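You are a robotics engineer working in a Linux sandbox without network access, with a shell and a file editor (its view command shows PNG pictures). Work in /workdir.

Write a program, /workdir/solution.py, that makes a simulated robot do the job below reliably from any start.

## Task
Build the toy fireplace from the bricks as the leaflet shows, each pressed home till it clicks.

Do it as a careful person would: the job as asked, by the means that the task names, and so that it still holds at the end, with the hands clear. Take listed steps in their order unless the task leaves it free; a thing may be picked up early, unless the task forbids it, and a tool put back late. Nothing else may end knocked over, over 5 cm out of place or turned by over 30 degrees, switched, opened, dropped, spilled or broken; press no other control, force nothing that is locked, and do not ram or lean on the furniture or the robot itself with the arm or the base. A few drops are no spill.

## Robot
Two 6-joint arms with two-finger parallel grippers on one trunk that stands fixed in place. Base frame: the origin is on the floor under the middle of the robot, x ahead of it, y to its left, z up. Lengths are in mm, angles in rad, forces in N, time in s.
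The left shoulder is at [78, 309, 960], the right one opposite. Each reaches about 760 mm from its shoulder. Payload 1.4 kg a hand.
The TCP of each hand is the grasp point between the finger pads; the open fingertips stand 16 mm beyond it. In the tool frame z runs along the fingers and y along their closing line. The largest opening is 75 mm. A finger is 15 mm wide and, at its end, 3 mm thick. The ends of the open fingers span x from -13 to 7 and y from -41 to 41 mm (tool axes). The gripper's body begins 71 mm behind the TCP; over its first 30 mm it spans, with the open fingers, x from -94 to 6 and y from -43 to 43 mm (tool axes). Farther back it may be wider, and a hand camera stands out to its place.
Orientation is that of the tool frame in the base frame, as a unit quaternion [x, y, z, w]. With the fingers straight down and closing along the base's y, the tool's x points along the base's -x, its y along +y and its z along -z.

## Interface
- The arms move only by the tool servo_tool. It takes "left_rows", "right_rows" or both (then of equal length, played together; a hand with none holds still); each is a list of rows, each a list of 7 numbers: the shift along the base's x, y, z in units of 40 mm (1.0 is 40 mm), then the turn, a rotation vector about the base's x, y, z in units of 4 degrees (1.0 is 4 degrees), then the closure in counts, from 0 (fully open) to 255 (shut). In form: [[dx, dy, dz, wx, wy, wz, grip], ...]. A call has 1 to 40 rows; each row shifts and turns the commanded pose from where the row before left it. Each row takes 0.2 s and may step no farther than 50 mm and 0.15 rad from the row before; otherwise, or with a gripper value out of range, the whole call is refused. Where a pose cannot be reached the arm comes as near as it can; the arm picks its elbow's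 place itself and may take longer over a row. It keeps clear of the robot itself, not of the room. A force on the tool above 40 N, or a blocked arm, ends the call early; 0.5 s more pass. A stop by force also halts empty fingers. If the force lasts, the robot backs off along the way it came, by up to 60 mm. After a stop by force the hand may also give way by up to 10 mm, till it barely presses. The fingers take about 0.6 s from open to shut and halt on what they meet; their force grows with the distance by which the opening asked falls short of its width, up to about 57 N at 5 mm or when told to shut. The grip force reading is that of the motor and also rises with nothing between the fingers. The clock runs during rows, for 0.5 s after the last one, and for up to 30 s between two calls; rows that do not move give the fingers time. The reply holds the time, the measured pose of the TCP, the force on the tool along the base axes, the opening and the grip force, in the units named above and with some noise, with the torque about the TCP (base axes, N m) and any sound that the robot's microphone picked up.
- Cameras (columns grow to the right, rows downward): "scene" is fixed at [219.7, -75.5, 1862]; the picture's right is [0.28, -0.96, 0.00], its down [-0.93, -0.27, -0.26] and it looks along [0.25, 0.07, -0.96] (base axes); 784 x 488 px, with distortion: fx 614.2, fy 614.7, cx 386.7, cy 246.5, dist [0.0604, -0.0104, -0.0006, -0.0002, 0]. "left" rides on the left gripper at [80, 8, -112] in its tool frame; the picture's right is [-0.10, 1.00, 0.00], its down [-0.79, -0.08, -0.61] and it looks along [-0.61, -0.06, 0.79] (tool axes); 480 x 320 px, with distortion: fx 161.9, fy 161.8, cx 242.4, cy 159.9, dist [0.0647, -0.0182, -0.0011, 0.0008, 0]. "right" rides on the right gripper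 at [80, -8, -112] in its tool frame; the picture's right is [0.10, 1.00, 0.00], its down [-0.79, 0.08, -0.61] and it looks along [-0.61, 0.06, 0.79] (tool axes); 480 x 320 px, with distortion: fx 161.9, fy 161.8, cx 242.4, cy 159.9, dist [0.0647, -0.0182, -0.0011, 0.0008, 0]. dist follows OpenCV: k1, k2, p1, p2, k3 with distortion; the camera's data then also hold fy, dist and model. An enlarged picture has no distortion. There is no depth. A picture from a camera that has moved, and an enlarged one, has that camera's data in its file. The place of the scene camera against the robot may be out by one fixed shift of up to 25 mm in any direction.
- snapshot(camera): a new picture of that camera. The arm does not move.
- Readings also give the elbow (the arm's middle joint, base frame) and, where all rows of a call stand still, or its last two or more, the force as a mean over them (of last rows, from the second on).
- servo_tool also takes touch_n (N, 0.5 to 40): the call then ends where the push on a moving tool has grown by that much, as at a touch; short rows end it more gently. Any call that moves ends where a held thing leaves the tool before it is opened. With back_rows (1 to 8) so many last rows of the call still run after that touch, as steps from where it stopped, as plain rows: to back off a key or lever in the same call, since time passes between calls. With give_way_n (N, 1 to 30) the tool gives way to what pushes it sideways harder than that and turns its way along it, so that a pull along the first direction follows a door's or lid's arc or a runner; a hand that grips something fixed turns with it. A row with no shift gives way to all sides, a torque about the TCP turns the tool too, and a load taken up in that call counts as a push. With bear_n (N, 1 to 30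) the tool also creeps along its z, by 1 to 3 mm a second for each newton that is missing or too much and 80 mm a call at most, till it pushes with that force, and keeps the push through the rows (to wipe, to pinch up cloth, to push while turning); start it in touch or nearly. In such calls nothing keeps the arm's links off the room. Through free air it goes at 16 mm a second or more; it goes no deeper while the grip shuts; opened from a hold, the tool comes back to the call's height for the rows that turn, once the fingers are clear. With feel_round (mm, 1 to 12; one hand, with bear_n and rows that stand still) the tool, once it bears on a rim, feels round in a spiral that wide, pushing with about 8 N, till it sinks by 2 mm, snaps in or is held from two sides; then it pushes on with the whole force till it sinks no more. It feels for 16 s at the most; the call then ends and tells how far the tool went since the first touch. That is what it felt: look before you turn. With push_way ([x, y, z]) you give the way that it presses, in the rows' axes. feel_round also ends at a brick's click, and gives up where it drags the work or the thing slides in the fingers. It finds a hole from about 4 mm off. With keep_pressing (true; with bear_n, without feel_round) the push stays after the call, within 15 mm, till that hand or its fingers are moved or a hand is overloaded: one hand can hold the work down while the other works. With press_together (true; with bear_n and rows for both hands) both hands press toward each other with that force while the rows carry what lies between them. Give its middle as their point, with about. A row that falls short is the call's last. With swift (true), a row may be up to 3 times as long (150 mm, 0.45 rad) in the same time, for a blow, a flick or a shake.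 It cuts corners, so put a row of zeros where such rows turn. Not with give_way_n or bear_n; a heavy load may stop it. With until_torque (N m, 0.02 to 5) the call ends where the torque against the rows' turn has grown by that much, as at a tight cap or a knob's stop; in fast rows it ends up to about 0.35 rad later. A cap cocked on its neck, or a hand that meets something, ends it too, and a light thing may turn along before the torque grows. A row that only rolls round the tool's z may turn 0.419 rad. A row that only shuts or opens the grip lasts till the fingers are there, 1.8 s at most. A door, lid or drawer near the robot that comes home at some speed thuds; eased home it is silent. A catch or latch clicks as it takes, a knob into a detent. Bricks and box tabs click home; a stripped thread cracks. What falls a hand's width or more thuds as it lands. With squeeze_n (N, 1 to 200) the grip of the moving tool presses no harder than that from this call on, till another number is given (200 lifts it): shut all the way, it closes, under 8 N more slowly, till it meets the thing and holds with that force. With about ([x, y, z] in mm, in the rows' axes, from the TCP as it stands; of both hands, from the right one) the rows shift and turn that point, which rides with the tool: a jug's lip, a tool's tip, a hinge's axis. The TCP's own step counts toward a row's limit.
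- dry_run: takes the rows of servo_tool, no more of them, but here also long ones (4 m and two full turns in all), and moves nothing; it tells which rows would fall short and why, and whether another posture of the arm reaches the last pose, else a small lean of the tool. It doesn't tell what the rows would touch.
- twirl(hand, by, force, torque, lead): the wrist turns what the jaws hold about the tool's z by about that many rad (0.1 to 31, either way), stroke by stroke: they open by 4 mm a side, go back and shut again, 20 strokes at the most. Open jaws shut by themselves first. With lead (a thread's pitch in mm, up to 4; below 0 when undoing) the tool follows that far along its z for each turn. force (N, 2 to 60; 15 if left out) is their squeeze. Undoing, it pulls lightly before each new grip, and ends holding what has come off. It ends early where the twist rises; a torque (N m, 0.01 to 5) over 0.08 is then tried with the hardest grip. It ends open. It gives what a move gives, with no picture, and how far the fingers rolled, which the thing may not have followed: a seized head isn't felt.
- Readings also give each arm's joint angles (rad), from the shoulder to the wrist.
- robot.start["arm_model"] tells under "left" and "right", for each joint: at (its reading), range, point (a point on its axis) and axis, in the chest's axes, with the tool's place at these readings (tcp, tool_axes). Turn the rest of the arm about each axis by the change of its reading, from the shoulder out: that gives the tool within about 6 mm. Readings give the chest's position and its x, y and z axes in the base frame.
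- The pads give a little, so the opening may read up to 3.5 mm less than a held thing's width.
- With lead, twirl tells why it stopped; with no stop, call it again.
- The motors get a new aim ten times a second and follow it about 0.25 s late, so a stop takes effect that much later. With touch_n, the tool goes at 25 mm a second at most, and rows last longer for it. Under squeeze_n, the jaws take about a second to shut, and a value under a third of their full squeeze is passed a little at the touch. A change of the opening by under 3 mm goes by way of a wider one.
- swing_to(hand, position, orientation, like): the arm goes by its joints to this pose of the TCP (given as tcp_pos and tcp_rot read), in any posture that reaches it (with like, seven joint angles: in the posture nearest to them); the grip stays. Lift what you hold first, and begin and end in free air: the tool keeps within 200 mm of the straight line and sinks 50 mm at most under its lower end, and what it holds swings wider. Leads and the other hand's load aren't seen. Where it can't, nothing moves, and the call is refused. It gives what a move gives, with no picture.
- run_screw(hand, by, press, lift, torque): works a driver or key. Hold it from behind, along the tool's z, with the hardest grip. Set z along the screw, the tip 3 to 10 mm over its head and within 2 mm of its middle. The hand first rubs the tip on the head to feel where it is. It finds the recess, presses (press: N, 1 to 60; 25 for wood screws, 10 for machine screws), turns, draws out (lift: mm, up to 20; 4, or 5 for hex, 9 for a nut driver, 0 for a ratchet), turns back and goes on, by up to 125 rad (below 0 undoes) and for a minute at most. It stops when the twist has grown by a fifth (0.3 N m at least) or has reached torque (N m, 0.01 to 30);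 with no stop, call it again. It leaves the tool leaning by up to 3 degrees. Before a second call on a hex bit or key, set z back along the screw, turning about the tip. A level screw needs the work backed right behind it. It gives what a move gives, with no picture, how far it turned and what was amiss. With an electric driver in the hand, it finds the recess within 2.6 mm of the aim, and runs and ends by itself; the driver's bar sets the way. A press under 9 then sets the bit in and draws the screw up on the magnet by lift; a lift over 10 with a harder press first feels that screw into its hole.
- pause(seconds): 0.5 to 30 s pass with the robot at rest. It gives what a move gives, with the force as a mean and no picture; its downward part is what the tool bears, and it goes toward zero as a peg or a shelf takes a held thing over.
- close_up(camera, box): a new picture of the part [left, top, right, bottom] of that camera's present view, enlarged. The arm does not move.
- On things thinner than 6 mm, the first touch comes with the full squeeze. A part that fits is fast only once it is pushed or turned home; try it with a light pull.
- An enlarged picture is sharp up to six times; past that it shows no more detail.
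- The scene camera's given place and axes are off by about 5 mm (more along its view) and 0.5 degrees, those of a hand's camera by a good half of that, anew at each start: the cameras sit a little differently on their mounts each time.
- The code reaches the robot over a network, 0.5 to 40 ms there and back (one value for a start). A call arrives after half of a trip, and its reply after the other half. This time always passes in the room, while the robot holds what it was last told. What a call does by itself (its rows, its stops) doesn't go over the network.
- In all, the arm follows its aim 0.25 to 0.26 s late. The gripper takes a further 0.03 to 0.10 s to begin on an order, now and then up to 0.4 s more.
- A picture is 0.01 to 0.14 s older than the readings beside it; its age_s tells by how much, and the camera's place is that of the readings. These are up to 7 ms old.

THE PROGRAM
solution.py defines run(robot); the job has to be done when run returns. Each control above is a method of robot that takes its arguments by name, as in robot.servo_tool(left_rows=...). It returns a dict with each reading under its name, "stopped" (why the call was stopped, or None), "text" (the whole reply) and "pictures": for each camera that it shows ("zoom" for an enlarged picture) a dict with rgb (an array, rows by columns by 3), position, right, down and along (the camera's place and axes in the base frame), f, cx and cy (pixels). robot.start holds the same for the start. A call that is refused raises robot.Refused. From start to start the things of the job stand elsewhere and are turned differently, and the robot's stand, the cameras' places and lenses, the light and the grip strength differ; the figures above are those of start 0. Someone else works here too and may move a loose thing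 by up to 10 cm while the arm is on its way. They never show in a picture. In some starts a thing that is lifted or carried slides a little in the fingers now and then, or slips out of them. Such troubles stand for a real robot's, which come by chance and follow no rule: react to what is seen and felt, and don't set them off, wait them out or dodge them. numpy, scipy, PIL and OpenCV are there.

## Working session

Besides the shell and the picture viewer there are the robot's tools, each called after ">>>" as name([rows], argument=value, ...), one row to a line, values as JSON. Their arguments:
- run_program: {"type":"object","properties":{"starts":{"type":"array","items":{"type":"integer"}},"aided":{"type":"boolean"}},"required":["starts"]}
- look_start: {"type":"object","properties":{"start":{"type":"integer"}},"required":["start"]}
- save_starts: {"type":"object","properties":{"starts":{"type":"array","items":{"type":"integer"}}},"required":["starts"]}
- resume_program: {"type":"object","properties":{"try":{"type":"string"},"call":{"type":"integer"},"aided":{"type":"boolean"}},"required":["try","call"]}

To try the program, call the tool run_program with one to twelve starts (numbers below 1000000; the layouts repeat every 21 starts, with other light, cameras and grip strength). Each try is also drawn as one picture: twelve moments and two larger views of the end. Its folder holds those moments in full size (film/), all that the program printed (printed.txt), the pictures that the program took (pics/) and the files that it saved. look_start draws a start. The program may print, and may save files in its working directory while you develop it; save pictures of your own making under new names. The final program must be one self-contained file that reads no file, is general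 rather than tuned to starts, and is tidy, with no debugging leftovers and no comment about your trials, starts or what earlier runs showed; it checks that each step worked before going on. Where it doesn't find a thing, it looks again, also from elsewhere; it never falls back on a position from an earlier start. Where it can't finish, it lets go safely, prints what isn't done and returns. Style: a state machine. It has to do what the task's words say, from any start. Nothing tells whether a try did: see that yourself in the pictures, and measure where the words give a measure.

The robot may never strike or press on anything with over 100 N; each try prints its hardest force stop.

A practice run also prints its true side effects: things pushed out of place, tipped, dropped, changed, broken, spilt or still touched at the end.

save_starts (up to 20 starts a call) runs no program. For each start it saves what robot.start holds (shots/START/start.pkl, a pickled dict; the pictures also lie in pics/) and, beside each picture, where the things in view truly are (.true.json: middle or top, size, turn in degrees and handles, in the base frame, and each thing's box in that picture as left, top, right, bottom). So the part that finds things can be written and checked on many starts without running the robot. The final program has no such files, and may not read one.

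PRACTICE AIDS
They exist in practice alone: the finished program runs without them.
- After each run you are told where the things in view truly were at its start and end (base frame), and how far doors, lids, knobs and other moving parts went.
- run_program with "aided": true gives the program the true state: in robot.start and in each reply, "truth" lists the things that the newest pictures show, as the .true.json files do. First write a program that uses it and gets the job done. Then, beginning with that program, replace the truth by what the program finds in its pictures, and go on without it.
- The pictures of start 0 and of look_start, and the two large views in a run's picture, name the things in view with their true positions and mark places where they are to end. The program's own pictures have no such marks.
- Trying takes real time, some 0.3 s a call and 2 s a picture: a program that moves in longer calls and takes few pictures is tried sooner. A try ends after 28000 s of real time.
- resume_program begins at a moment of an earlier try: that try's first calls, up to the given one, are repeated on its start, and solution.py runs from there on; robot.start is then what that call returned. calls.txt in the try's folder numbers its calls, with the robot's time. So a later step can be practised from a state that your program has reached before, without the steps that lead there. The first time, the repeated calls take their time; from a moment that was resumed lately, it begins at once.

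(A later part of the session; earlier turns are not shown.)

```bash
cd /workdir && wc -l src/*.py exp/*.py && cat src/a_base.py src/b_shapes.py
```

```text
run 017 (2 of 6): drag works; brick sat 3 mm higher in fingers than at last sight (hand had not sunk; 2-3.5 mm shifts in pad plane occur in many starts) broke in-hand fit; model hid loose brick from camera at pick
   151 src/a_base.py
   140 src/b_shapes.py
   255 src/c_vision.py
   230 src/d_arm.py
   168 src/e_table.py
   378 src/f_plan.py
   615 src/g_builder.py
    33 exp/calib.py
     1 exp/cfg.py
    31 exp/common.py
    66 exp/dbg.py
   105 exp/phys0.py
    34 exp/phys1.py
    20 exp/push.py
    30 exp/rec.py
    28 exp/small.py
    59 exp/surv.py
  2344 total
"""Builds the toy fireplace of the leaflet on the green base plate."""
import enum
import functools
import itertools
import re

import cv2
import numpy as np
from scipy.sparse.csgraph import connected_components
from scipy.spatial import ConvexHull, cKDTree
from scipy.spatial.transform import Rotation

# ---------------------------------------------------------------- poses (4 x 4, mm)

UP = np.array([0.0, 0.0, 1.0])
COMPASS = np.array([(1.0, 0, 0), (-1, 0, 0), (0, 1, 0), (0, -1, 0)])
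DEG = np.pi / 180


def pose(place=(0, 0, 0), axes=np.eye(3)):
    T = np.eye(4)
    T[:3, :3], T[:3, 3] = axes, place
    return T


def shift(x=0.0, y=0.0, z=0.0):
    return pose((x, y, z))


def turn(x=0.0, y=0.0, z=0.0):
    return pose(axes=cv2.Rodrigues(np.array([x, y, z], float))[0])


def inv(T):
    return pose(-T[:3, :3].T @ T[:3, 3], T[:3, :3].T)


def carry(T, points):
    return np.asarray(points, float) @ T[:3, :3].T + T[:3, 3]


def from_twist(v):
    return shift(*v[:3]) @ turn(*v[3:])


def to_twist(T):
    return np.r_[T[:3, 3], Rotation.from_matrix(T[:3, :3]).as_rotvec()]


def between(a, b, t):
    spin = to_twist(b @ inv(a))[3:]
    return pose(a[:3, 3] + (b - a)[:3, 3] * t, (turn(*(spin * t)) @ a)[:3, :3])


def yaw_of(T):
    return np.arctan2(T[1, 0] - T[0, 1], T[0, 0] + T[1, 1])


def lean_of(T):
    return np.arccos(np.clip(T[2, 2], -1, 1))


def wrap(angle, period=2 * np.pi):
    return (angle + period / 2) % period - period / 2


def levelled(T, z=None):
    return shift(T[0, 3], T[1, 3], T[2, 3] if z is None else z) @ turn(z=yaw_of(T))


def nearest_twin(T, like, period):
    """Of the poses that a brick's symmetry makes look alike, the one nearest to the given one."""
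    return T @ turn(z=period * round(yaw_of(inv(T) @ like) / period))


def norm(v):
    return np.linalg.norm(v, axis=-1)


def unit(v):
    return v / np.maximum(norm(v), 1e-9)[..., None]


def dot(a, b):
    return (a * b).sum(-1)


FINGERS_DOWN = turn(y=np.pi)


# ---------------------------------------------------------------- kinematics

class Chain:
    """The six joints of one arm: a turret, three parallel hinges and a two-joint wrist."""

    def __init__(self, model, chest):
        used = [i for i, axis in enumerate(model["axis"]) if norm(np.array(axis)) > 0.5]
        self.at = np.array(model["at"])[used]
        self.limits = np.array(model["range"])[used]
        self.points = carry(chest, np.array(model["point"])[used])
        self.axes = unit(np.array(model["axis"])[used] @ chest[:3, :3].T)
        self.tool = chest @ pose(model["tcp"], Rotation.from_matrix(np.array(model["tool_axes"]).T).as_matrix())
        p, a = self.points, self.axes
        self.foot = p[0, :2]
        self.wrist = carry(inv(self.tool), p[4] + a[4] * dot(p[5] - p[4], a[4]))
        self.shoulder = np.array([norm(p[1, :2] - self.foot), p[1, 2]])
        self.upper, self.fore = norm(p[2] - p[1]), norm(p[3] - p[2])
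        self.drop = norm(np.cross(p[3] - p[4], a[4]))
        out = unit(np.r_[p[3, :2] - self.foot, 0])
        side = np.cross(UP, out)
        self.signs = np.sign(dot(a, np.array([UP, side, side, side, out, self.tool[:3, 2]])))
        self.zero = self.at - self.signs * self._angles(self.tool[None])[0][0]

    def _angles(self, T):
        wrist = T[:, :3, :3] @ self.wrist + T[:, :3, 3]
        flat = wrist[:, :2] - self.foot
        out = np.c_[unit(flat), np.zeros(len(T))]
        side = np.cross(UP, out)
        z = T[:, :3, 2]
        pitch = np.arctan2(-dot(z, out), -z[:, 2])
        fifth = out * np.cos(pitch)[:, None] - UP * np.sin(pitch)[:, None]
        r = norm(flat) + self.drop * np.sin(pitch) - self.shoulder[0]
        h = wrist[:, 2] + self.drop * np.cos(pitch) - self.shoulder[1]
        span = np.hypot(r, h)
        elbow = np.arccos(np.clip((span ** 2 - self.upper ** 2 - self.fore ** 2)
                                  / (2 * self.upper * self.fore), -1, 1))
        lift = np.arctan2(r, h) - np.arctan2(self.fore * np.sin(elbow), self.upper + self.fore * np.cos(elbow))
        roll = np.arctan2(dot(T[:, :3, 1], fifth), -dot(T[:, :3, 0], fifth))
        angles = np.c_[np.arctan2(flat[:, 1], flat[:, 0]), lift, elbow, pitch - lift - elbow,
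                       np.arcsin(np.clip(dot(z, side), -1, 1)), roll]
        return angles, self.upper + self.fore - span

    def joints(self, T):
        return self.zero + self.signs * self._angles(T[None])[0][0]

    def room(self, poses, offsets=0, reserve=2):
        """For each tool pose, the least distance of a joint from its end (rad); below 0 it is out of reach."""
        angles, slack = self._angles(np.reshape(poses, (-1, 4, 4)))
        q = self.zero + self.signs * angles - offsets
        ends = np.minimum(q - self.limits[:, 0], self.limits[:, 1] - q).min(1)
        return np.minimum(ends, (slack - reserve) / 100).reshape(np.shape(poses)[:-2])

    def forward(self, q):
        """The tool's pose, and each joint's point and axis."""
        T, points, axes = np.eye(4), [], []
        for p, a, angle in zip(self.points, self.axes, q - self.at):
            points.append(carry(T, p))
            axes.append(T[:3, :3] @ a)
            T = T @ pose(p) @ turn(*(a * angle)) @ pose(-p)
        return T @ self.tool, np.array(points), np.array(axes)


# ---------------------------------------------------------------- the bricks and the leaflet

PITCH, BRICK, PLATE = 16.0, 19.2, 6.4
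STUD_RADIUS, STUD_BORE, STUD_HEIGHT = 4.65, 2.9, 4.25
SEAM = 0.2


def prism(profile, half_width):
    return np.array([(x, y, z) for y in (-half_width, half_width) for x, z in profile], float)


def line_samples(a, b, spacing=1.2):
    count = max(2, int(norm(b - a) / spacing))
    along = (np.arange(count)[:, None] + 0.5) / count
    return np.c_[a + along * (b - a), np.tile(unit(b - a), (count, 1))]


def ring_samples(centre, radius, count):
    a = (np.arange(count) + 0.5) * 2 * np.pi / count
    return np.c_[centre + radius * np.c_[np.cos(a), np.sin(a), 0 * a], -np.sin(a), np.cos(a), 0 * a]


class Solid:
    """A convex body."""

    def __init__(self, corners, planes=None):
        self.corners = np.asarray(corners, float)
        self.planes = np.unique(ConvexHull(corners).equations.round(6), axis=0) if planes is None else planes

    def moved(self, T):
        return Solid(carry(T, self.corners), self.planes @ inv(T))

    def gap(self, points):
        return (points @ self.planes[:, :3].T + self.planes[:, 3]).max(-1)

    def hides(self, points, margin):
        """Which of the points it hides from an eye at the origin, when grown by the margin."""
        rate = points @ self.planes[:, :3].T
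        rate[np.abs(rate) < 1e-9] = 1e-9
        t = (margin - self.planes[:, 3]) / rate
        return np.where(rate < 0, t, 0).max(1) < np.minimum(np.where(rate > 0, t, 1).min(1), 1)


class Shape:
    """A kind of brick. Its origin is the middle of its underside; x runs along it, and down a slope."""

    def __init__(self, name, colour, nx, ny, height, form="box"):
        self.name, self.colour, self.height, self.form = name, np.array(colour), height, form
        self.half = a, b = np.array([nx, ny]) * PITCH / 2 - SEAM
        count = {"slope": 1, "round": 24}.get(form, 4 if nx == ny else 2)
        self.period = 2 * np.pi / count
        self.twins = np.array([turn(z=k * self.period) for k in range(count)])
        cells = [((i - (nx - 1) / 2) * PITCH, (j - (ny - 1) / 2) * PITCH, height)
                 for i in range(nx) for j in range(ny)]
        self.sockets = 2 * ny if form == "arch" else nx * ny
        self.studs = np.array([c for c in cells if form != "slope" or c[0] < 0])
        if form == "round":
            edges = [ring_samples((0, 0, z), a, 40) for z in (0, height)]
            self.solids = [Solid(np.vstack(edges)[::2, :3])]
        else:
            profile = [(-a, 0), (a, 0), (a, height), (-a, height)]
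            parts = [profile]
            if form == "slope":
                profile = [(-a, 0), (a, 0), (a, PLATE), (-SEAM, height), (-a, height)]
                parts = [profile]
            elif form == "arch":
                leg, crown = a - PITCH + 2 * SEAM, height - PLATE
                profile = [(leg, 0), (a, 0), (a, height), (-a, height), (-a, 0), (-leg, 0)]
                parts = [[(s * leg, 0), (s * a, 0), (s * a, height), (s * leg, height)] for s in (-1, 1)]
                parts.append([(-a, crown), (a, crown), (a, height), (-a, height)])
            self.solids = [Solid(prism(part, b)) for part in parts]
            c, n = prism(profile, b), len(profile)
            edges = [line_samples(c[i], c[i + n]) for i in range(n)]
            edges += [line_samples(c[i + k], c[(i + 1) % n + k]) for i in range(n - (form == "arch")) for k in (0, n)]
        outline = sum(map(len, edges))
        for stud in self.studs:
            top = stud + UP * STUD_HEIGHT
            edges += [ring_samples(top, STUD_RADIUS, 16), ring_samples(top, STUD_BORE, 16),
                      ring_samples(stud, STUD_RADIUS, 8)]
        self.edges = np.vstack(edges)
        self.edges[:, 2] = np.maximum(self.edges[:, 2], SEAM)
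        self.on_stud = np.arange(len(self.edges)) >= outline
        self.corners = np.vstack([s.corners for s in self.solids])
        self.radius = norm(self.corners[:, :2]).max()
        self.middle = UP * (height + STUD_HEIGHT / 2) / 2
        self.hull = Solid(self.edges[ConvexHull(self.edges[:, :3]).vertices, :3])
        self.skin = self.edges[::2, :3]


def alone(shape):
    return [(shape, np.eye(4))]


# A colour is a tint (red, green, blue) and a brightness, as logarithms against those of the table.
GREY, IVORY = (0.07, -0.02, -0.05, -0.05), (0.1, -0.02, -0.08, 0.36)
BASE = Shape("green base plate", (-0.3, 0.6, -0.3, -0.8), 10, 6, PLATE)
BLACK = Shape("black 1x4 brick", (0.1, -0.01, -0.09, -1.1), 4, 1, BRICK)
FLAME = Shape("orange sloped brick", (0.85, 0.07, -0.92, -0.15), 2, 2, BRICK, "slope")
HEARTH = Shape("beige 2x3 plate", (0.26, 0.04, -0.3, 0.09), 3, 2, PLATE)
RED = Shape("red 2x2 brick", (0.92, -0.38, -0.54, -0.48), 2, 2, BRICK)
ARCH = Shape("white arch", IVORY, 6, 2, BRICK, "arch")
WHITE = Shape("white 1x2 brick", IVORY, 2, 1, BRICK)
MANTEL = Shape("brown 2x4 plate", (0.43, -0.03, -0.4, -0.78), 4, 2, PLATE)
HOOD = Shape("grey sloped brick", GREY, 2, 2, BRICK, "slope")
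CHIMNEY = Shape("grey 2x2 brick", GREY, 2, 2, BRICK)
CANDLE = Shape("yellow round brick", (0.76, 0.37, -1.13, -0.17), 1, 1, BRICK, "round")


class Goal:
    """A brick's place on the base plate, by the column and the row (from the back) of its middle."""

    def __init__(self, shape, column, row, height=0.0, yaw=0):
        self.shape = shape
        self.place = shift((column - 4.5) * PITCH, (2.5 - row) * PITCH, PLATE + height) @ turn(z=yaw * DEG)


SHELF = 3 * BRICK + PLATE
LEAFLET = (
    (Goal(BLACK, 4.5, 0),),
    (Goal(BLACK, 4.5, 0, BRICK),),
    (Goal(FLAME, 4.5, 1.5, yaw=-90),),
    (Goal(HEARTH, 3, 3.5), Goal(HEARTH, 6, 3.5)),
    (Goal(RED, 1.5, 1.5), Goal(RED, 7.5, 1.5)),
    (Goal(RED, 1.5, 1.5, BRICK), Goal(RED, 7.5, 1.5, BRICK)),
    (Goal(ARCH, 4.5, 1.5, 2 * BRICK), Goal(WHITE, 1, 1.5, 2 * BRICK, 90), Goal(WHITE, 8, 1.5, 2 * BRICK, 90)),
    (Goal(MANTEL, 2.5, 1.5, 3 * BRICK), Goal(MANTEL, 6.5, 1.5, 3 * BRICK)),
    (Goal(HOOD, 3.5, 1.5, SHELF, 180), Goal(HOOD, 5.5, 1.5, SHELF)),
    (Goal(CHIMNEY, 4.5, 1.5, SHELF + BRICK), Goal(CANDLE, 1, 2, SHELF), Goal(CANDLE, 8, 2, SHELF)),
)
GOALS = [goal for step in LEAFLET for goal in step]
KINDS = list(dict.fromkeys(goal.shape for goal in GOALS))


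def parts_of(built):
    return alone(BASE) + [(goal.shape, goal.place) for goal in built]


def skin_of(parts):
    return np.vstack([np.zeros((0, 3))] + [carry(place, shape.skin) for shape, place in parts])
```

```bash
cd /workdir && cat src/f_plan.py
```

```text
# ---------------------------------------------------------------- planning

LEAD_IN = 3.2
HOVER = 32.0
NEVER = 1e6
TRUNK_FRONT = 150.0


class Grasp:
    """The hand's pose on a brick. It is tilted about the closing line, toward the camera's side if positive."""

    def __init__(self, spin, tilt, place, width, cost=0.0):
        self.spin, self.tilt, self.width = spin, tilt, width
        self.cost = cost + (tilt / 30) ** 2
        self.tool = (shift(*place) @ turn(z=spin * DEG) @ shift(z=7 * abs(np.sin(tilt * DEG)))
                     @ turn(y=-tilt * DEG) @ FINGERS_DOWN @ shift(z=-TIP))


@functools.lru_cache(None)
def grasps_of(shape):
    """The ways to hold an upright brick by its sides, without those that its symmetry repeats."""
    found = []
    for spin in (0, 180) if shape.form == "slope" else range(0, round(shape.period / DEG), 90):
        width = 2 * shape.half[1 - spin // 90 % 2]
        heights = ((3.0, 0),) if shape.height == PLATE else ((7.5, 0), (12.8, 0.8))
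        offsets = (-1.5,) if shape.form == "round" else (0, 3.5, -3.5) if shape is WHITE else (0, 6, -6)
        for tilt, offset, (height, cost) in itertools.product((0, 10, -10, 20, -20, 30, 40), offsets, heights):
            if width < 50:
                place = carry(turn(z=spin * DEG), (offset, 0, height))
                found.append(Grasp(spin, tilt, place, width, cost + abs(offset) / 20))
    return found


def on_tiptoe(spin, tilt, place, width, cost):
    """A grasp in which the lowest parts of the fingertips, rather than their middles, are at the place."""
    return Grasp(spin, tilt, place + carry(turn(z=spin * DEG), (4.5 * np.sign(tilt), 0, 0)), width, cost)


@functools.lru_cache(None)
def presses_of(shape):
    """The ways to stand the fingertips on a brick's studs, each with the point that they bear on."""
    found, tops = [], shape.studs + UP * STUD_HEIGHT
    for spin, tilt in itertools.product(range(0, 360, 15 if shape.form == "round" else 90), (0, 10, -10, 20, 30)):
        across = tops[:, spin // 90 % 2]
        rows = [tops[across == line] for line in np.unique(across)]
        width = {1: 0, 3: 2 * PITCH - 3}.get(len(rows[0]), PITCH - 3)
        for studs in rows + [tops] * (tilt == 0 and len(rows) % 2 == 0):
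            found.append((on_tiptoe(spin, tilt, studs.mean(0), width, 0.5 * (width == 0)), studs.mean(0)))
    return found


STUD_GRIPS = [on_tiptoe(spin, tilt, (x, y, PLATE + 0.6), PITCH + 2 * STUD_RADIUS, np.hypot(x, y) / 60)
              for spin in range(0, 360, 90) for tilt in (0, 10, 20, 30, 40)
              for x, y in (itertools.product((-56, -24, 24, 56), (-32, 0, 32)) if spin % 180 == 0
                           else itertools.product((-64, -32, 0, 32, 64), (-40, -8, 8, 40)))]


@functools.lru_cache(None)
def berth_of(goal, built):
    """The sidestep that keeps a brick farthest from its neighbours on its way down, and the gap that it leaves."""
    points = skin_of(parts_of(built))
    points = points[points[:, 2] > goal.place[2, 3] + 5]
    options = []
    for step in 2.8 * np.array(list(itertools.product((0, 1, -1), (0, 1, -1), (0,)))):
        beside = np.abs(carry(inv(shift(*step) @ goal.place), points)[:, :2]) - goal.shape.half
        options.append((step, beside.max(1).min(initial=3.2)))
    return max(options, key=lambda option: option[1] - 0.1 * norm(option[0]))


def headroom(goal, built):
    """How high over its goal a brick is clear of all that is built."""
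    top = max(place[2, 3] + shape.height for shape, place in parts_of(built)) + STUD_HEIGHT
    return top + 14 - goal.place[2, 3]


def blindness(shape, place, tool, things):
    """A cost for how much the things hide a brick from the camera of a hand at this pose."""
    view = shift(*-carry(tool, (80, 0, -112)))
    tops = carry(view @ place, (shape.studs[:, None] + COMPASS * 6).reshape(-1, 3) + UP * STUD_HEIGHT)
    return 12 * np.any([kind.hull.moved(view @ T).hides(tops, -0.5) for kind, T in things], 0).mean()


@functools.lru_cache(None)
def fittings(goal, built):
    """The holds with which the hand fits in at a goal: grasps, the brick's poses, openings to let go, and costs."""
    points, (sidestep, berth), found = skin_of(parts_of(built)), berth_of(goal, built), []
    for grasp, twin in itertools.product(grasps_of(goal.shape), goal.shape.twins):
        tool = shift(z=LEAD_IN * (goal.shape is HEARTH)) @ goal.place @ twin @ grasp.tool
        for spare, cost in ((9, 0), (5, 0.7)) if grasp.tilt <= 30 else ():
            gap = clearance(tool, (grasp.width, grasp.width + spare), points, 0)
            if gap > 1.4 and clearance(shift(*sidestep + 9 * UP) @ tool, (grasp.width,), points, 0) > 1.4:
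                cost += 5 * (berth < 2) + grasp.cost + (grasp.tilt / 20) ** 2 + max(0, 3 - gap) / 2
                cost += blindness(goal.shape, goal.place, tool, parts_of(built))
                found.append((grasp, goal.place @ twin, grasp.width + spare, cost))
                break
    return sorted(found, key=lambda item: item[-1])


def fits_in(move, built):
    """Whether the hand, as it now holds the piece, has room to set it on its studs."""
    tool = shift(z=LEAD_IN) @ move.target @ inv(move.held)
    return clearance(tool, (move.grasp.width,), skin_of(parts_of(built)), 0) > 0.3


def strain(arm, tools, rise=HOVER):
    """The cost of reaching each pose from above; it grows toward the ends of the arm's reach, and where it failed."""
    room = np.minimum(arm.room(tools), arm.room(shift(z=rise) @ tools))
    rear = (tools[..., 0, :3] @ np.vstack([PALM.corners, BOOM.corners]).T).min(-1) + tools[..., 0, 3]
    usable = (room > 0.05) & (tools[..., 1, 3] * arm.outward > -150) & (rear > TRUNK_FRONT)
    misses = sum(((tools[..., :3, :3] * missed[:3, :3]).sum((-1, -2)) > 2.7)
                 & (norm(tools[..., :2, 3] - missed[:2, 3]) < 30) for missed in arm.missed)
    return np.where(usable, np.clip(0.2 - room, 0, 1) * 5 + 2.0 * misses ** 2, NEVER)


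def at_spots(spots, yaws):
    poses = np.tile(np.array([turn(z=yaw) for yaw in yaws]), (len(spots), 1, 1, 1))
    poses[..., :3, 3] = spots[:, None]
    return poses


class Move:
    """One arm takes a piece from its pose to a target; with a goal, that target is on the base plate."""

    def __init__(self, arm, piece, grasp, start, opening, target, release, goal=None):
        self.arm, self.piece, self.grasp, self.start, self.opening = arm, piece, grasp, start, opening
        self.target, self.release, self.goal = target, release, goal
        self.held, self.holding, self.placed = None, False, False
        self.presses, self.chances, self.cocked = [], 6, np.zeros(2)


class Site:
    """What is known of the table, the base plate and the bricks, and the moves that this allows."""

    def __init__(self, arms, base):
        self.arms, self.table, self.plate = arms, Table(base[2, 3]), Piece(BASE, base)
        self.built, self.loose, self.doubts = [], [], []

    def model(self):
        return [(shape, self.plate.place @ place) for shape, place in parts_of(self.built)]

    def things(self, but=None):
        loose = [(piece.shape, piece.place) for piece in self.loose if piece is not but]
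        return loose if but is self.plate else self.model() + loose

    def in_sight(self, piece, tool):
        """Whether the camera of a hand at this pose sees all of the loose piece past the model."""
        return not blindness(piece.shape, shift(z=-piece.shape.height) @ piece.place, tool, self.model()[1:])

    def obstacles(self, but=None):
        return np.vstack([skin_of(self.things(but)), self.table.fence])

    def topmost(self):
        """The bricks of the model that bear no other."""
        def bears(goal, other):
            studs = carry(inv(other.place) @ goal.place, goal.shape.studs)
            return other.shape.hull.gap(studs + UP).min() < 0

        return [goal for goal in self.built if not any(bears(goal, other) for other in self.built if other is not goal)]

    def spare(self, kind):
        """How many more loose bricks of this kind are known than are still needed."""
        needed = [goal.shape for goal in GOALS if goal not in self.built]
        return sum(piece.shape is kind for piece in self.loose) - needed.count(kind)

    def missing(self):
        return [kind for kind in KINDS if self.spare(kind) < 0]

    def enter(self, piece):
        skin = carry(piece.place, piece.shape.skin)
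        self.loose = [other for other in self.loose if other.shape.hull.gap(carry(inv(other.place), skin)).min() > -2]
        self.loose.append(piece)
        self.doubts = [doubt for doubt in self.doubts if norm(doubt - piece.middle) > 30]

    def doubt(self, place):
        """Notes a place for a closer look, unless a known brick accounts for it."""
        if all(norm(place - other) > 30 for other in self.doubts + [piece.middle for piece in self.loose]):
            self.doubts.append(place)

    def lose(self, piece):
        if piece in self.loose:
            self.loose.remove(piece)
        self.doubts.append(np.r_[piece.middle[:2], self.table.level])

    def outlook(self, bases):
        """For poses of the base plate, the cost of building the rest there, and the goal to go on with at the first."""
        @functools.lru_cache(None)
        def cost(goal, built):
            best, tried = np.full(len(bases), NEVER), set()
            for grasp, place, _, own in fittings(goal, built):
                kind = grasp.tilt, round(yaw_of(place @ turn(z=grasp.spin * DEG)) / (45 * DEG))
                todo = best > own
                if kind not in tried and todo.any():
                    tried.add(kind)
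                    reach = np.min([strain(arm, bases[todo] @ (place @ grasp.tool), headroom(goal, built))
                                    for arm in self.arms], 0)
                    best[todo] = np.minimum(best[todo], own + reach)
            return best

        total, first, built = 0, None, frozenset(self.built)
        for step in LEAFLET:
            orders = list(itertools.permutations([goal for goal in step if goal not in built]))
            if orders[0]:
                costs = np.array([sum(cost(goal, built.union(order[:k])) for k, goal in enumerate(order))
                                  for order in orders])
                total, first = total + costs.min(0), first or orders[costs[:, 0].argmin()][0]
            built = built.union(step)
        return total, first

    def picks(self, pieces, onward):
        """The ways to take up one of the pieces, cheapest first, given the onward cost for each arm and grasp."""
        options = []
        for piece, ((arm, grasp), later) in itertools.product(pieces, onward.items()):
            starts = piece.place @ piece.shape.twins
            costs = strain(arm, starts @ grasp.tool) + grasp.cost + later + piece.failures
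            options += [(cost, arm, piece, grasp, start) for cost, start in zip(costs, starts) if cost < NEVER]
        points = {piece: self.obstacles(piece) for piece in pieces}
        for cost, arm, piece, grasp, start in sorted(options, key=lambda option: option[0])[:400]:
            for spare, margin in ((18, 4), (10, 2)) if self.in_sight(piece, start @ grasp.tool) else ():
                opening = grasp.width + spare
                if clearance(start @ grasp.tool, (grasp.width, opening), points[piece], self.table.level) > margin:
                    yield cost, Move(arm, piece, grasp, start, opening, None, grasp.width + 12)
                    break

    def free_spots(self, piece, keep_out=None):
        """Places on the table with room for the piece, and a cost for how cramped each is."""
        spots = self.table.places((self.table.inset > piece.shape.radius + 14)
                                  & (np.indices(self.table.top.shape) % 8 == 0).all(0))
        spots = spots[np.min([norm(spots[:, :2] - arm.chain.foot) for arm in self.arms], 0) < 570]
        points = self.obstacles(piece) if keep_out is None else np.vstack([self.obstacles(), keep_out])
        berth = cKDTree(points[:, :2]).query(spots[:, :2])[0] - piece.shape.radius
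        return spots[berth > 14], np.clip(45 - berth[berth > 14], 0, None) / 30

    def reach_map(self, shape, spots):
        """For each arm and grasp, the cost of reaching the shape at each spot, twin and yaw; and those poses."""
        poses = at_spots(spots, np.arange(24) * 15 * DEG).reshape(len(spots), len(shape.twins), -1, 4, 4)
        plain = {}
        for arm, grasp in itertools.product(self.arms, grasps_of(shape)):
            if (arm, grasp.spin, grasp.tilt) not in plain:
                cost = strain(arm, poses @ grasp.tool)
                plain[arm, grasp.spin, grasp.tilt] = np.where(cost < 0.4, 2 * cost, NEVER)
        return {(arm, grasp): plain[arm, grasp.spin, grasp.tilt]
                for arm in self.arms for grasp in grasps_of(shape)}, poses

    def set_down(self, piece, onward=None, keep_out=None):
        """The cheapest move that puts the piece down where it can be taken on; its cost comes first."""
        spots, cramped = self.free_spots(piece, keep_out)
        if not len(spots):
            return NEVER, None
        reach, poses = self.reach_map(piece.shape, spots)
        points = self.obstacles(piece)
        detour = (2.5 + cramped + norm(spots - piece.middle) / 500 + norm(spots - self.plate.middle) / 500)[:, None]

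        def posed(hold, spot, yaw):
            place = poses[spot, reach[hold][spot, :, yaw].argmin(), yaw]
            openings = hold[1].width, hold[1].width + 18
            tool = place @ hold[1].tool
            if clearance(tool, openings, points, self.table.level) > 7 and self.in_sight(Piece(piece.shape, place), tool):
                return place
            return None

        for _ in range(2):
            takers = [hold for hold, cost in (onward or {}).items() if cost < NEVER]
            later = np.array([reach[hold].min(1) + hold[1].cost + onward[hold] for hold in takers] or [0 * detour])
            totals = {hold: cost.min(1) + later.min(0) + detour for hold, cost in reach.items()}
            onward = {hold: total.min() for hold, total in totals.items()}
            for cost, move in itertools.islice(self.picks([piece], onward), 8):
                total = totals[move.arm, move.grasp]
                for spot, yaw in zip(*np.unravel_index(np.argsort(total, axis=None)[:80], total.shape)):
                    if total[spot, yaw] >= NEVER:
                        break
                    move.target = posed((move.arm, move.grasp), spot, yaw)
                    if move.target is not None and (
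                            not takers or posed(takers[later[:, spot, yaw].argmin()], spot, yaw) is not None):
                        return cost, move
        return NEVER, None

    def fetch(self, goal):
        """The next move on the cheapest way of a loose brick to the goal; None if there is none."""
        pieces = [piece for piece in self.loose if piece.shape is goal.shape and lean_of(piece.place) < 0.5]
        ends, onward = {}, {}
        for (grasp, place, release, cost), arm in itertools.product(fittings(goal, frozenset(self.built)), self.arms):
            cost = cost + strain(arm, self.plate.place @ place @ grasp.tool, headroom(goal, self.built))
            if cost < onward.get((arm, grasp), NEVER):
                onward[arm, grasp], ends[arm, grasp] = cost, (place, release, goal)
        best = next(self.picks(pieces, onward), (NEVER, None))
        if best[1]:
            best[1].target, best[1].release, best[1].goal = ends[best[1].arm, best[1].grasp]
        if onward and best[0] > min(onward.values()) + 3.5:
            best = min([best] + [self.set_down(piece, onward) for piece in pieces], key=lambda item: item[0])
        return best[1]

    def in_the_way(self, piece, target):
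        """The outline that a piece sweeps on its slide to the target, and the loose bricks within it."""
        way = [between(piece.place, target, t) for t in np.linspace(0, 1, 9)]
        swept = Solid(np.vstack([carry(place, piece.shape.corners * (1, 1, 40) - 20 * UP) for place in way]))
        blockers = [other for other in self.loose
                    if other is not piece and swept.gap(carry(other.place, other.shape.skin)).min() < 7]
        return skin_of([(piece.shape, place) for place in way]), blockers

    def better_place(self):
        """The move that slides the base plate to where the rest is cheapest to build; its cost comes first."""
        base, grid = self.plate.place, np.arange(-200, 201, 20)
        spots = base[:3, 3] + np.array([(x, y, 0) for x in grid for y in grid])
        spots = spots[np.min([norm(spots[:, :2] - arm.chain.foot) for arm in self.arms], 0) < 540]
        yaws = np.arange(-45, 46, 15) * DEG
        targets = at_spots(spots, yaw_of(base) + yaws).reshape(-1, 4, 4)
        costs = (4 + norm(spots - base[:3, 3])[:, None] / 40 + np.abs(yaws) * 3).ravel()
        corners = np.array([carry(target, BASE.corners) for target in targets])
        keep = self.table.inset[self.table.cells(corners)].min(1) > 18
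        targets, costs = targets[keep], costs[keep]
        if not len(targets):
            return NEVER, None
        costs = costs + np.min([self.outlook(targets @ twin)[0] for twin in BASE.twins[:1 if self.built else 2]], 0)
        chosen = [k for k in np.argsort(costs)[:150] if costs[k] < NEVER]
        ranked = sorted((costs[k] + 2.5 * len(self.in_the_way(self.plate, targets[k])[1]), k) for k in chosen)
        points = np.vstack([self.obstacles(self.plate), skin_of(self.model()[1:])])
        grips = [grasp for grasp in STUD_GRIPS if clearance(base @ grasp.tool, (30,), points, self.table.level) > 4]
        tools, own = np.array([grasp.tool for grasp in grips]), np.array([grasp.cost for grasp in grips])
        for cost, k in ranked if grips else ():
            reach = np.array([strain(arm, base @ tools) + strain(arm, targets[k] @ tools) + own for arm in self.arms])
            if reach.min() < NEVER:
                arm, grip = np.unravel_index(reach.argmin(), reach.shape)
                return cost, Move(self.arms[arm], self.plate, grips[grip], base, 28.2, targets[k], 29.0)
        return NEVER, None

    def raking(self, piece):
        """Moves that draw a piece nearer under the closed fingertips, the best first."""
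        options, points = [], self.obstacles(piece)
        top = carry(piece.place, piece.shape.hull.corners)
        top = np.r_[top[top[:, 2] > top[:, 2].max() - 2, :2].mean(0), top[:, 2].max()]
        for arm, tilt, roll, veer in itertools.product(self.arms, range(20, 61, 5), (90, -90), (0, 20, -20, 40, -40)):
            out = top[:2] - arm.chain.foot
            facing = shift(*top) @ turn(z=np.arctan2(out[1], out[0]))
            tool = facing @ shift(x=4) @ turn(y=-tilt * DEG) @ turn(z=roll * DEG) @ FINGERS_DOWN @ shift(z=-TIP)
            pull = shift(*(facing @ turn(z=veer * DEG))[:3, 0] * -np.clip(norm(out) - 590, 45, 130))
            cost = strain(arm, np.array([tool, pull @ tool]), 20).sum() + tilt / 15 + abs(veer) / 40
            if cost < NEVER and min(clearance(shift(z=4) @ T, (0,), points, self.table.level)
                                    for T in (tool, between(tool, pull @ tool, 0.5), pull @ tool)) > 3:
                grasp = Grasp(0, 0, (0, 0, 0), 0)
                grasp.tool = inv(piece.place) @ tool
                cost += 3 * len(self.in_the_way(piece, pull @ piece.place)[1]) + 5 * (not self.in_sight(piece, tool))
                options.append((cost, Move(arm, piece, grasp, piece.place, 0, pull @ piece.place, 0)))
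        return [move for _, move in sorted(options, key=lambda option: option[0])]

    def pressing(self, move):
        """The arm, and the pose of its fingertips, with which to push the piece home: on its high side if it is cocked."""
        points, options = skin_of(parts_of(self.built)), []
        high = unit(move.cocked) * min(150 * norm(move.cocked), 12)
        for arm, (grasp, point) in itertools.product(self.arms, presses_of(move.goal.shape)):
            tool = self.plate.place @ move.target @ grasp.tool
            cost = strain(arm, tool, headroom(move.goal, self.built)) + grasp.cost + 2 * (arm is not move.arm)
            cost += norm(point[:2] - high) / 3 + 1.5 * move.presses.count(grasp)
            if cost < NEVER and clearance(move.target @ grasp.tool, (grasp.width,), points, 0) > 2:
                cost += blindness(move.goal.shape, move.target, move.target @ grasp.tool, parts_of(self.built))
                options.append((cost + 0.3 * norm(to_twist(inv(arm.tool) @ tool)[3:]), arm, grasp))
        if not options:
            raise Trouble(f"no fingertip gets onto the {move.goal.shape.name}")
        return min(options, key=lambda option: option[0])[1:]

    def cleared(self, slide):
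        """The slide if its way is free, else a move that takes a brick out of its way."""
        swept, blockers = self.in_the_way(slide.piece, slide.target)
        return self.set_down(blockers[0], keep_out=swept)[1] if blockers else slide

    def next_move(self):
        """What to do next toward the leaflet's next brick; None if nothing helps."""
        if not self.built:
            ways = self.plate.place @ BASE.twins
            self.plate.place = ways[np.argmin(self.outlook(ways)[0] - ways[:, 0, 1])]
        (cost,), goal = self.outlook(self.plate.place[None])
        if cost > (NEVER if self.built else 10):
            better, slide = self.better_place()
            move = self.cleared(slide) if better < cost else None
            if move:
                return move
        rakes = (self.cleared(rake) for piece in self.loose if piece.shape is goal.shape for rake in self.raking(piece)[:3])
        return self.fetch(goal) or next(filter(None, rakes), None)
```

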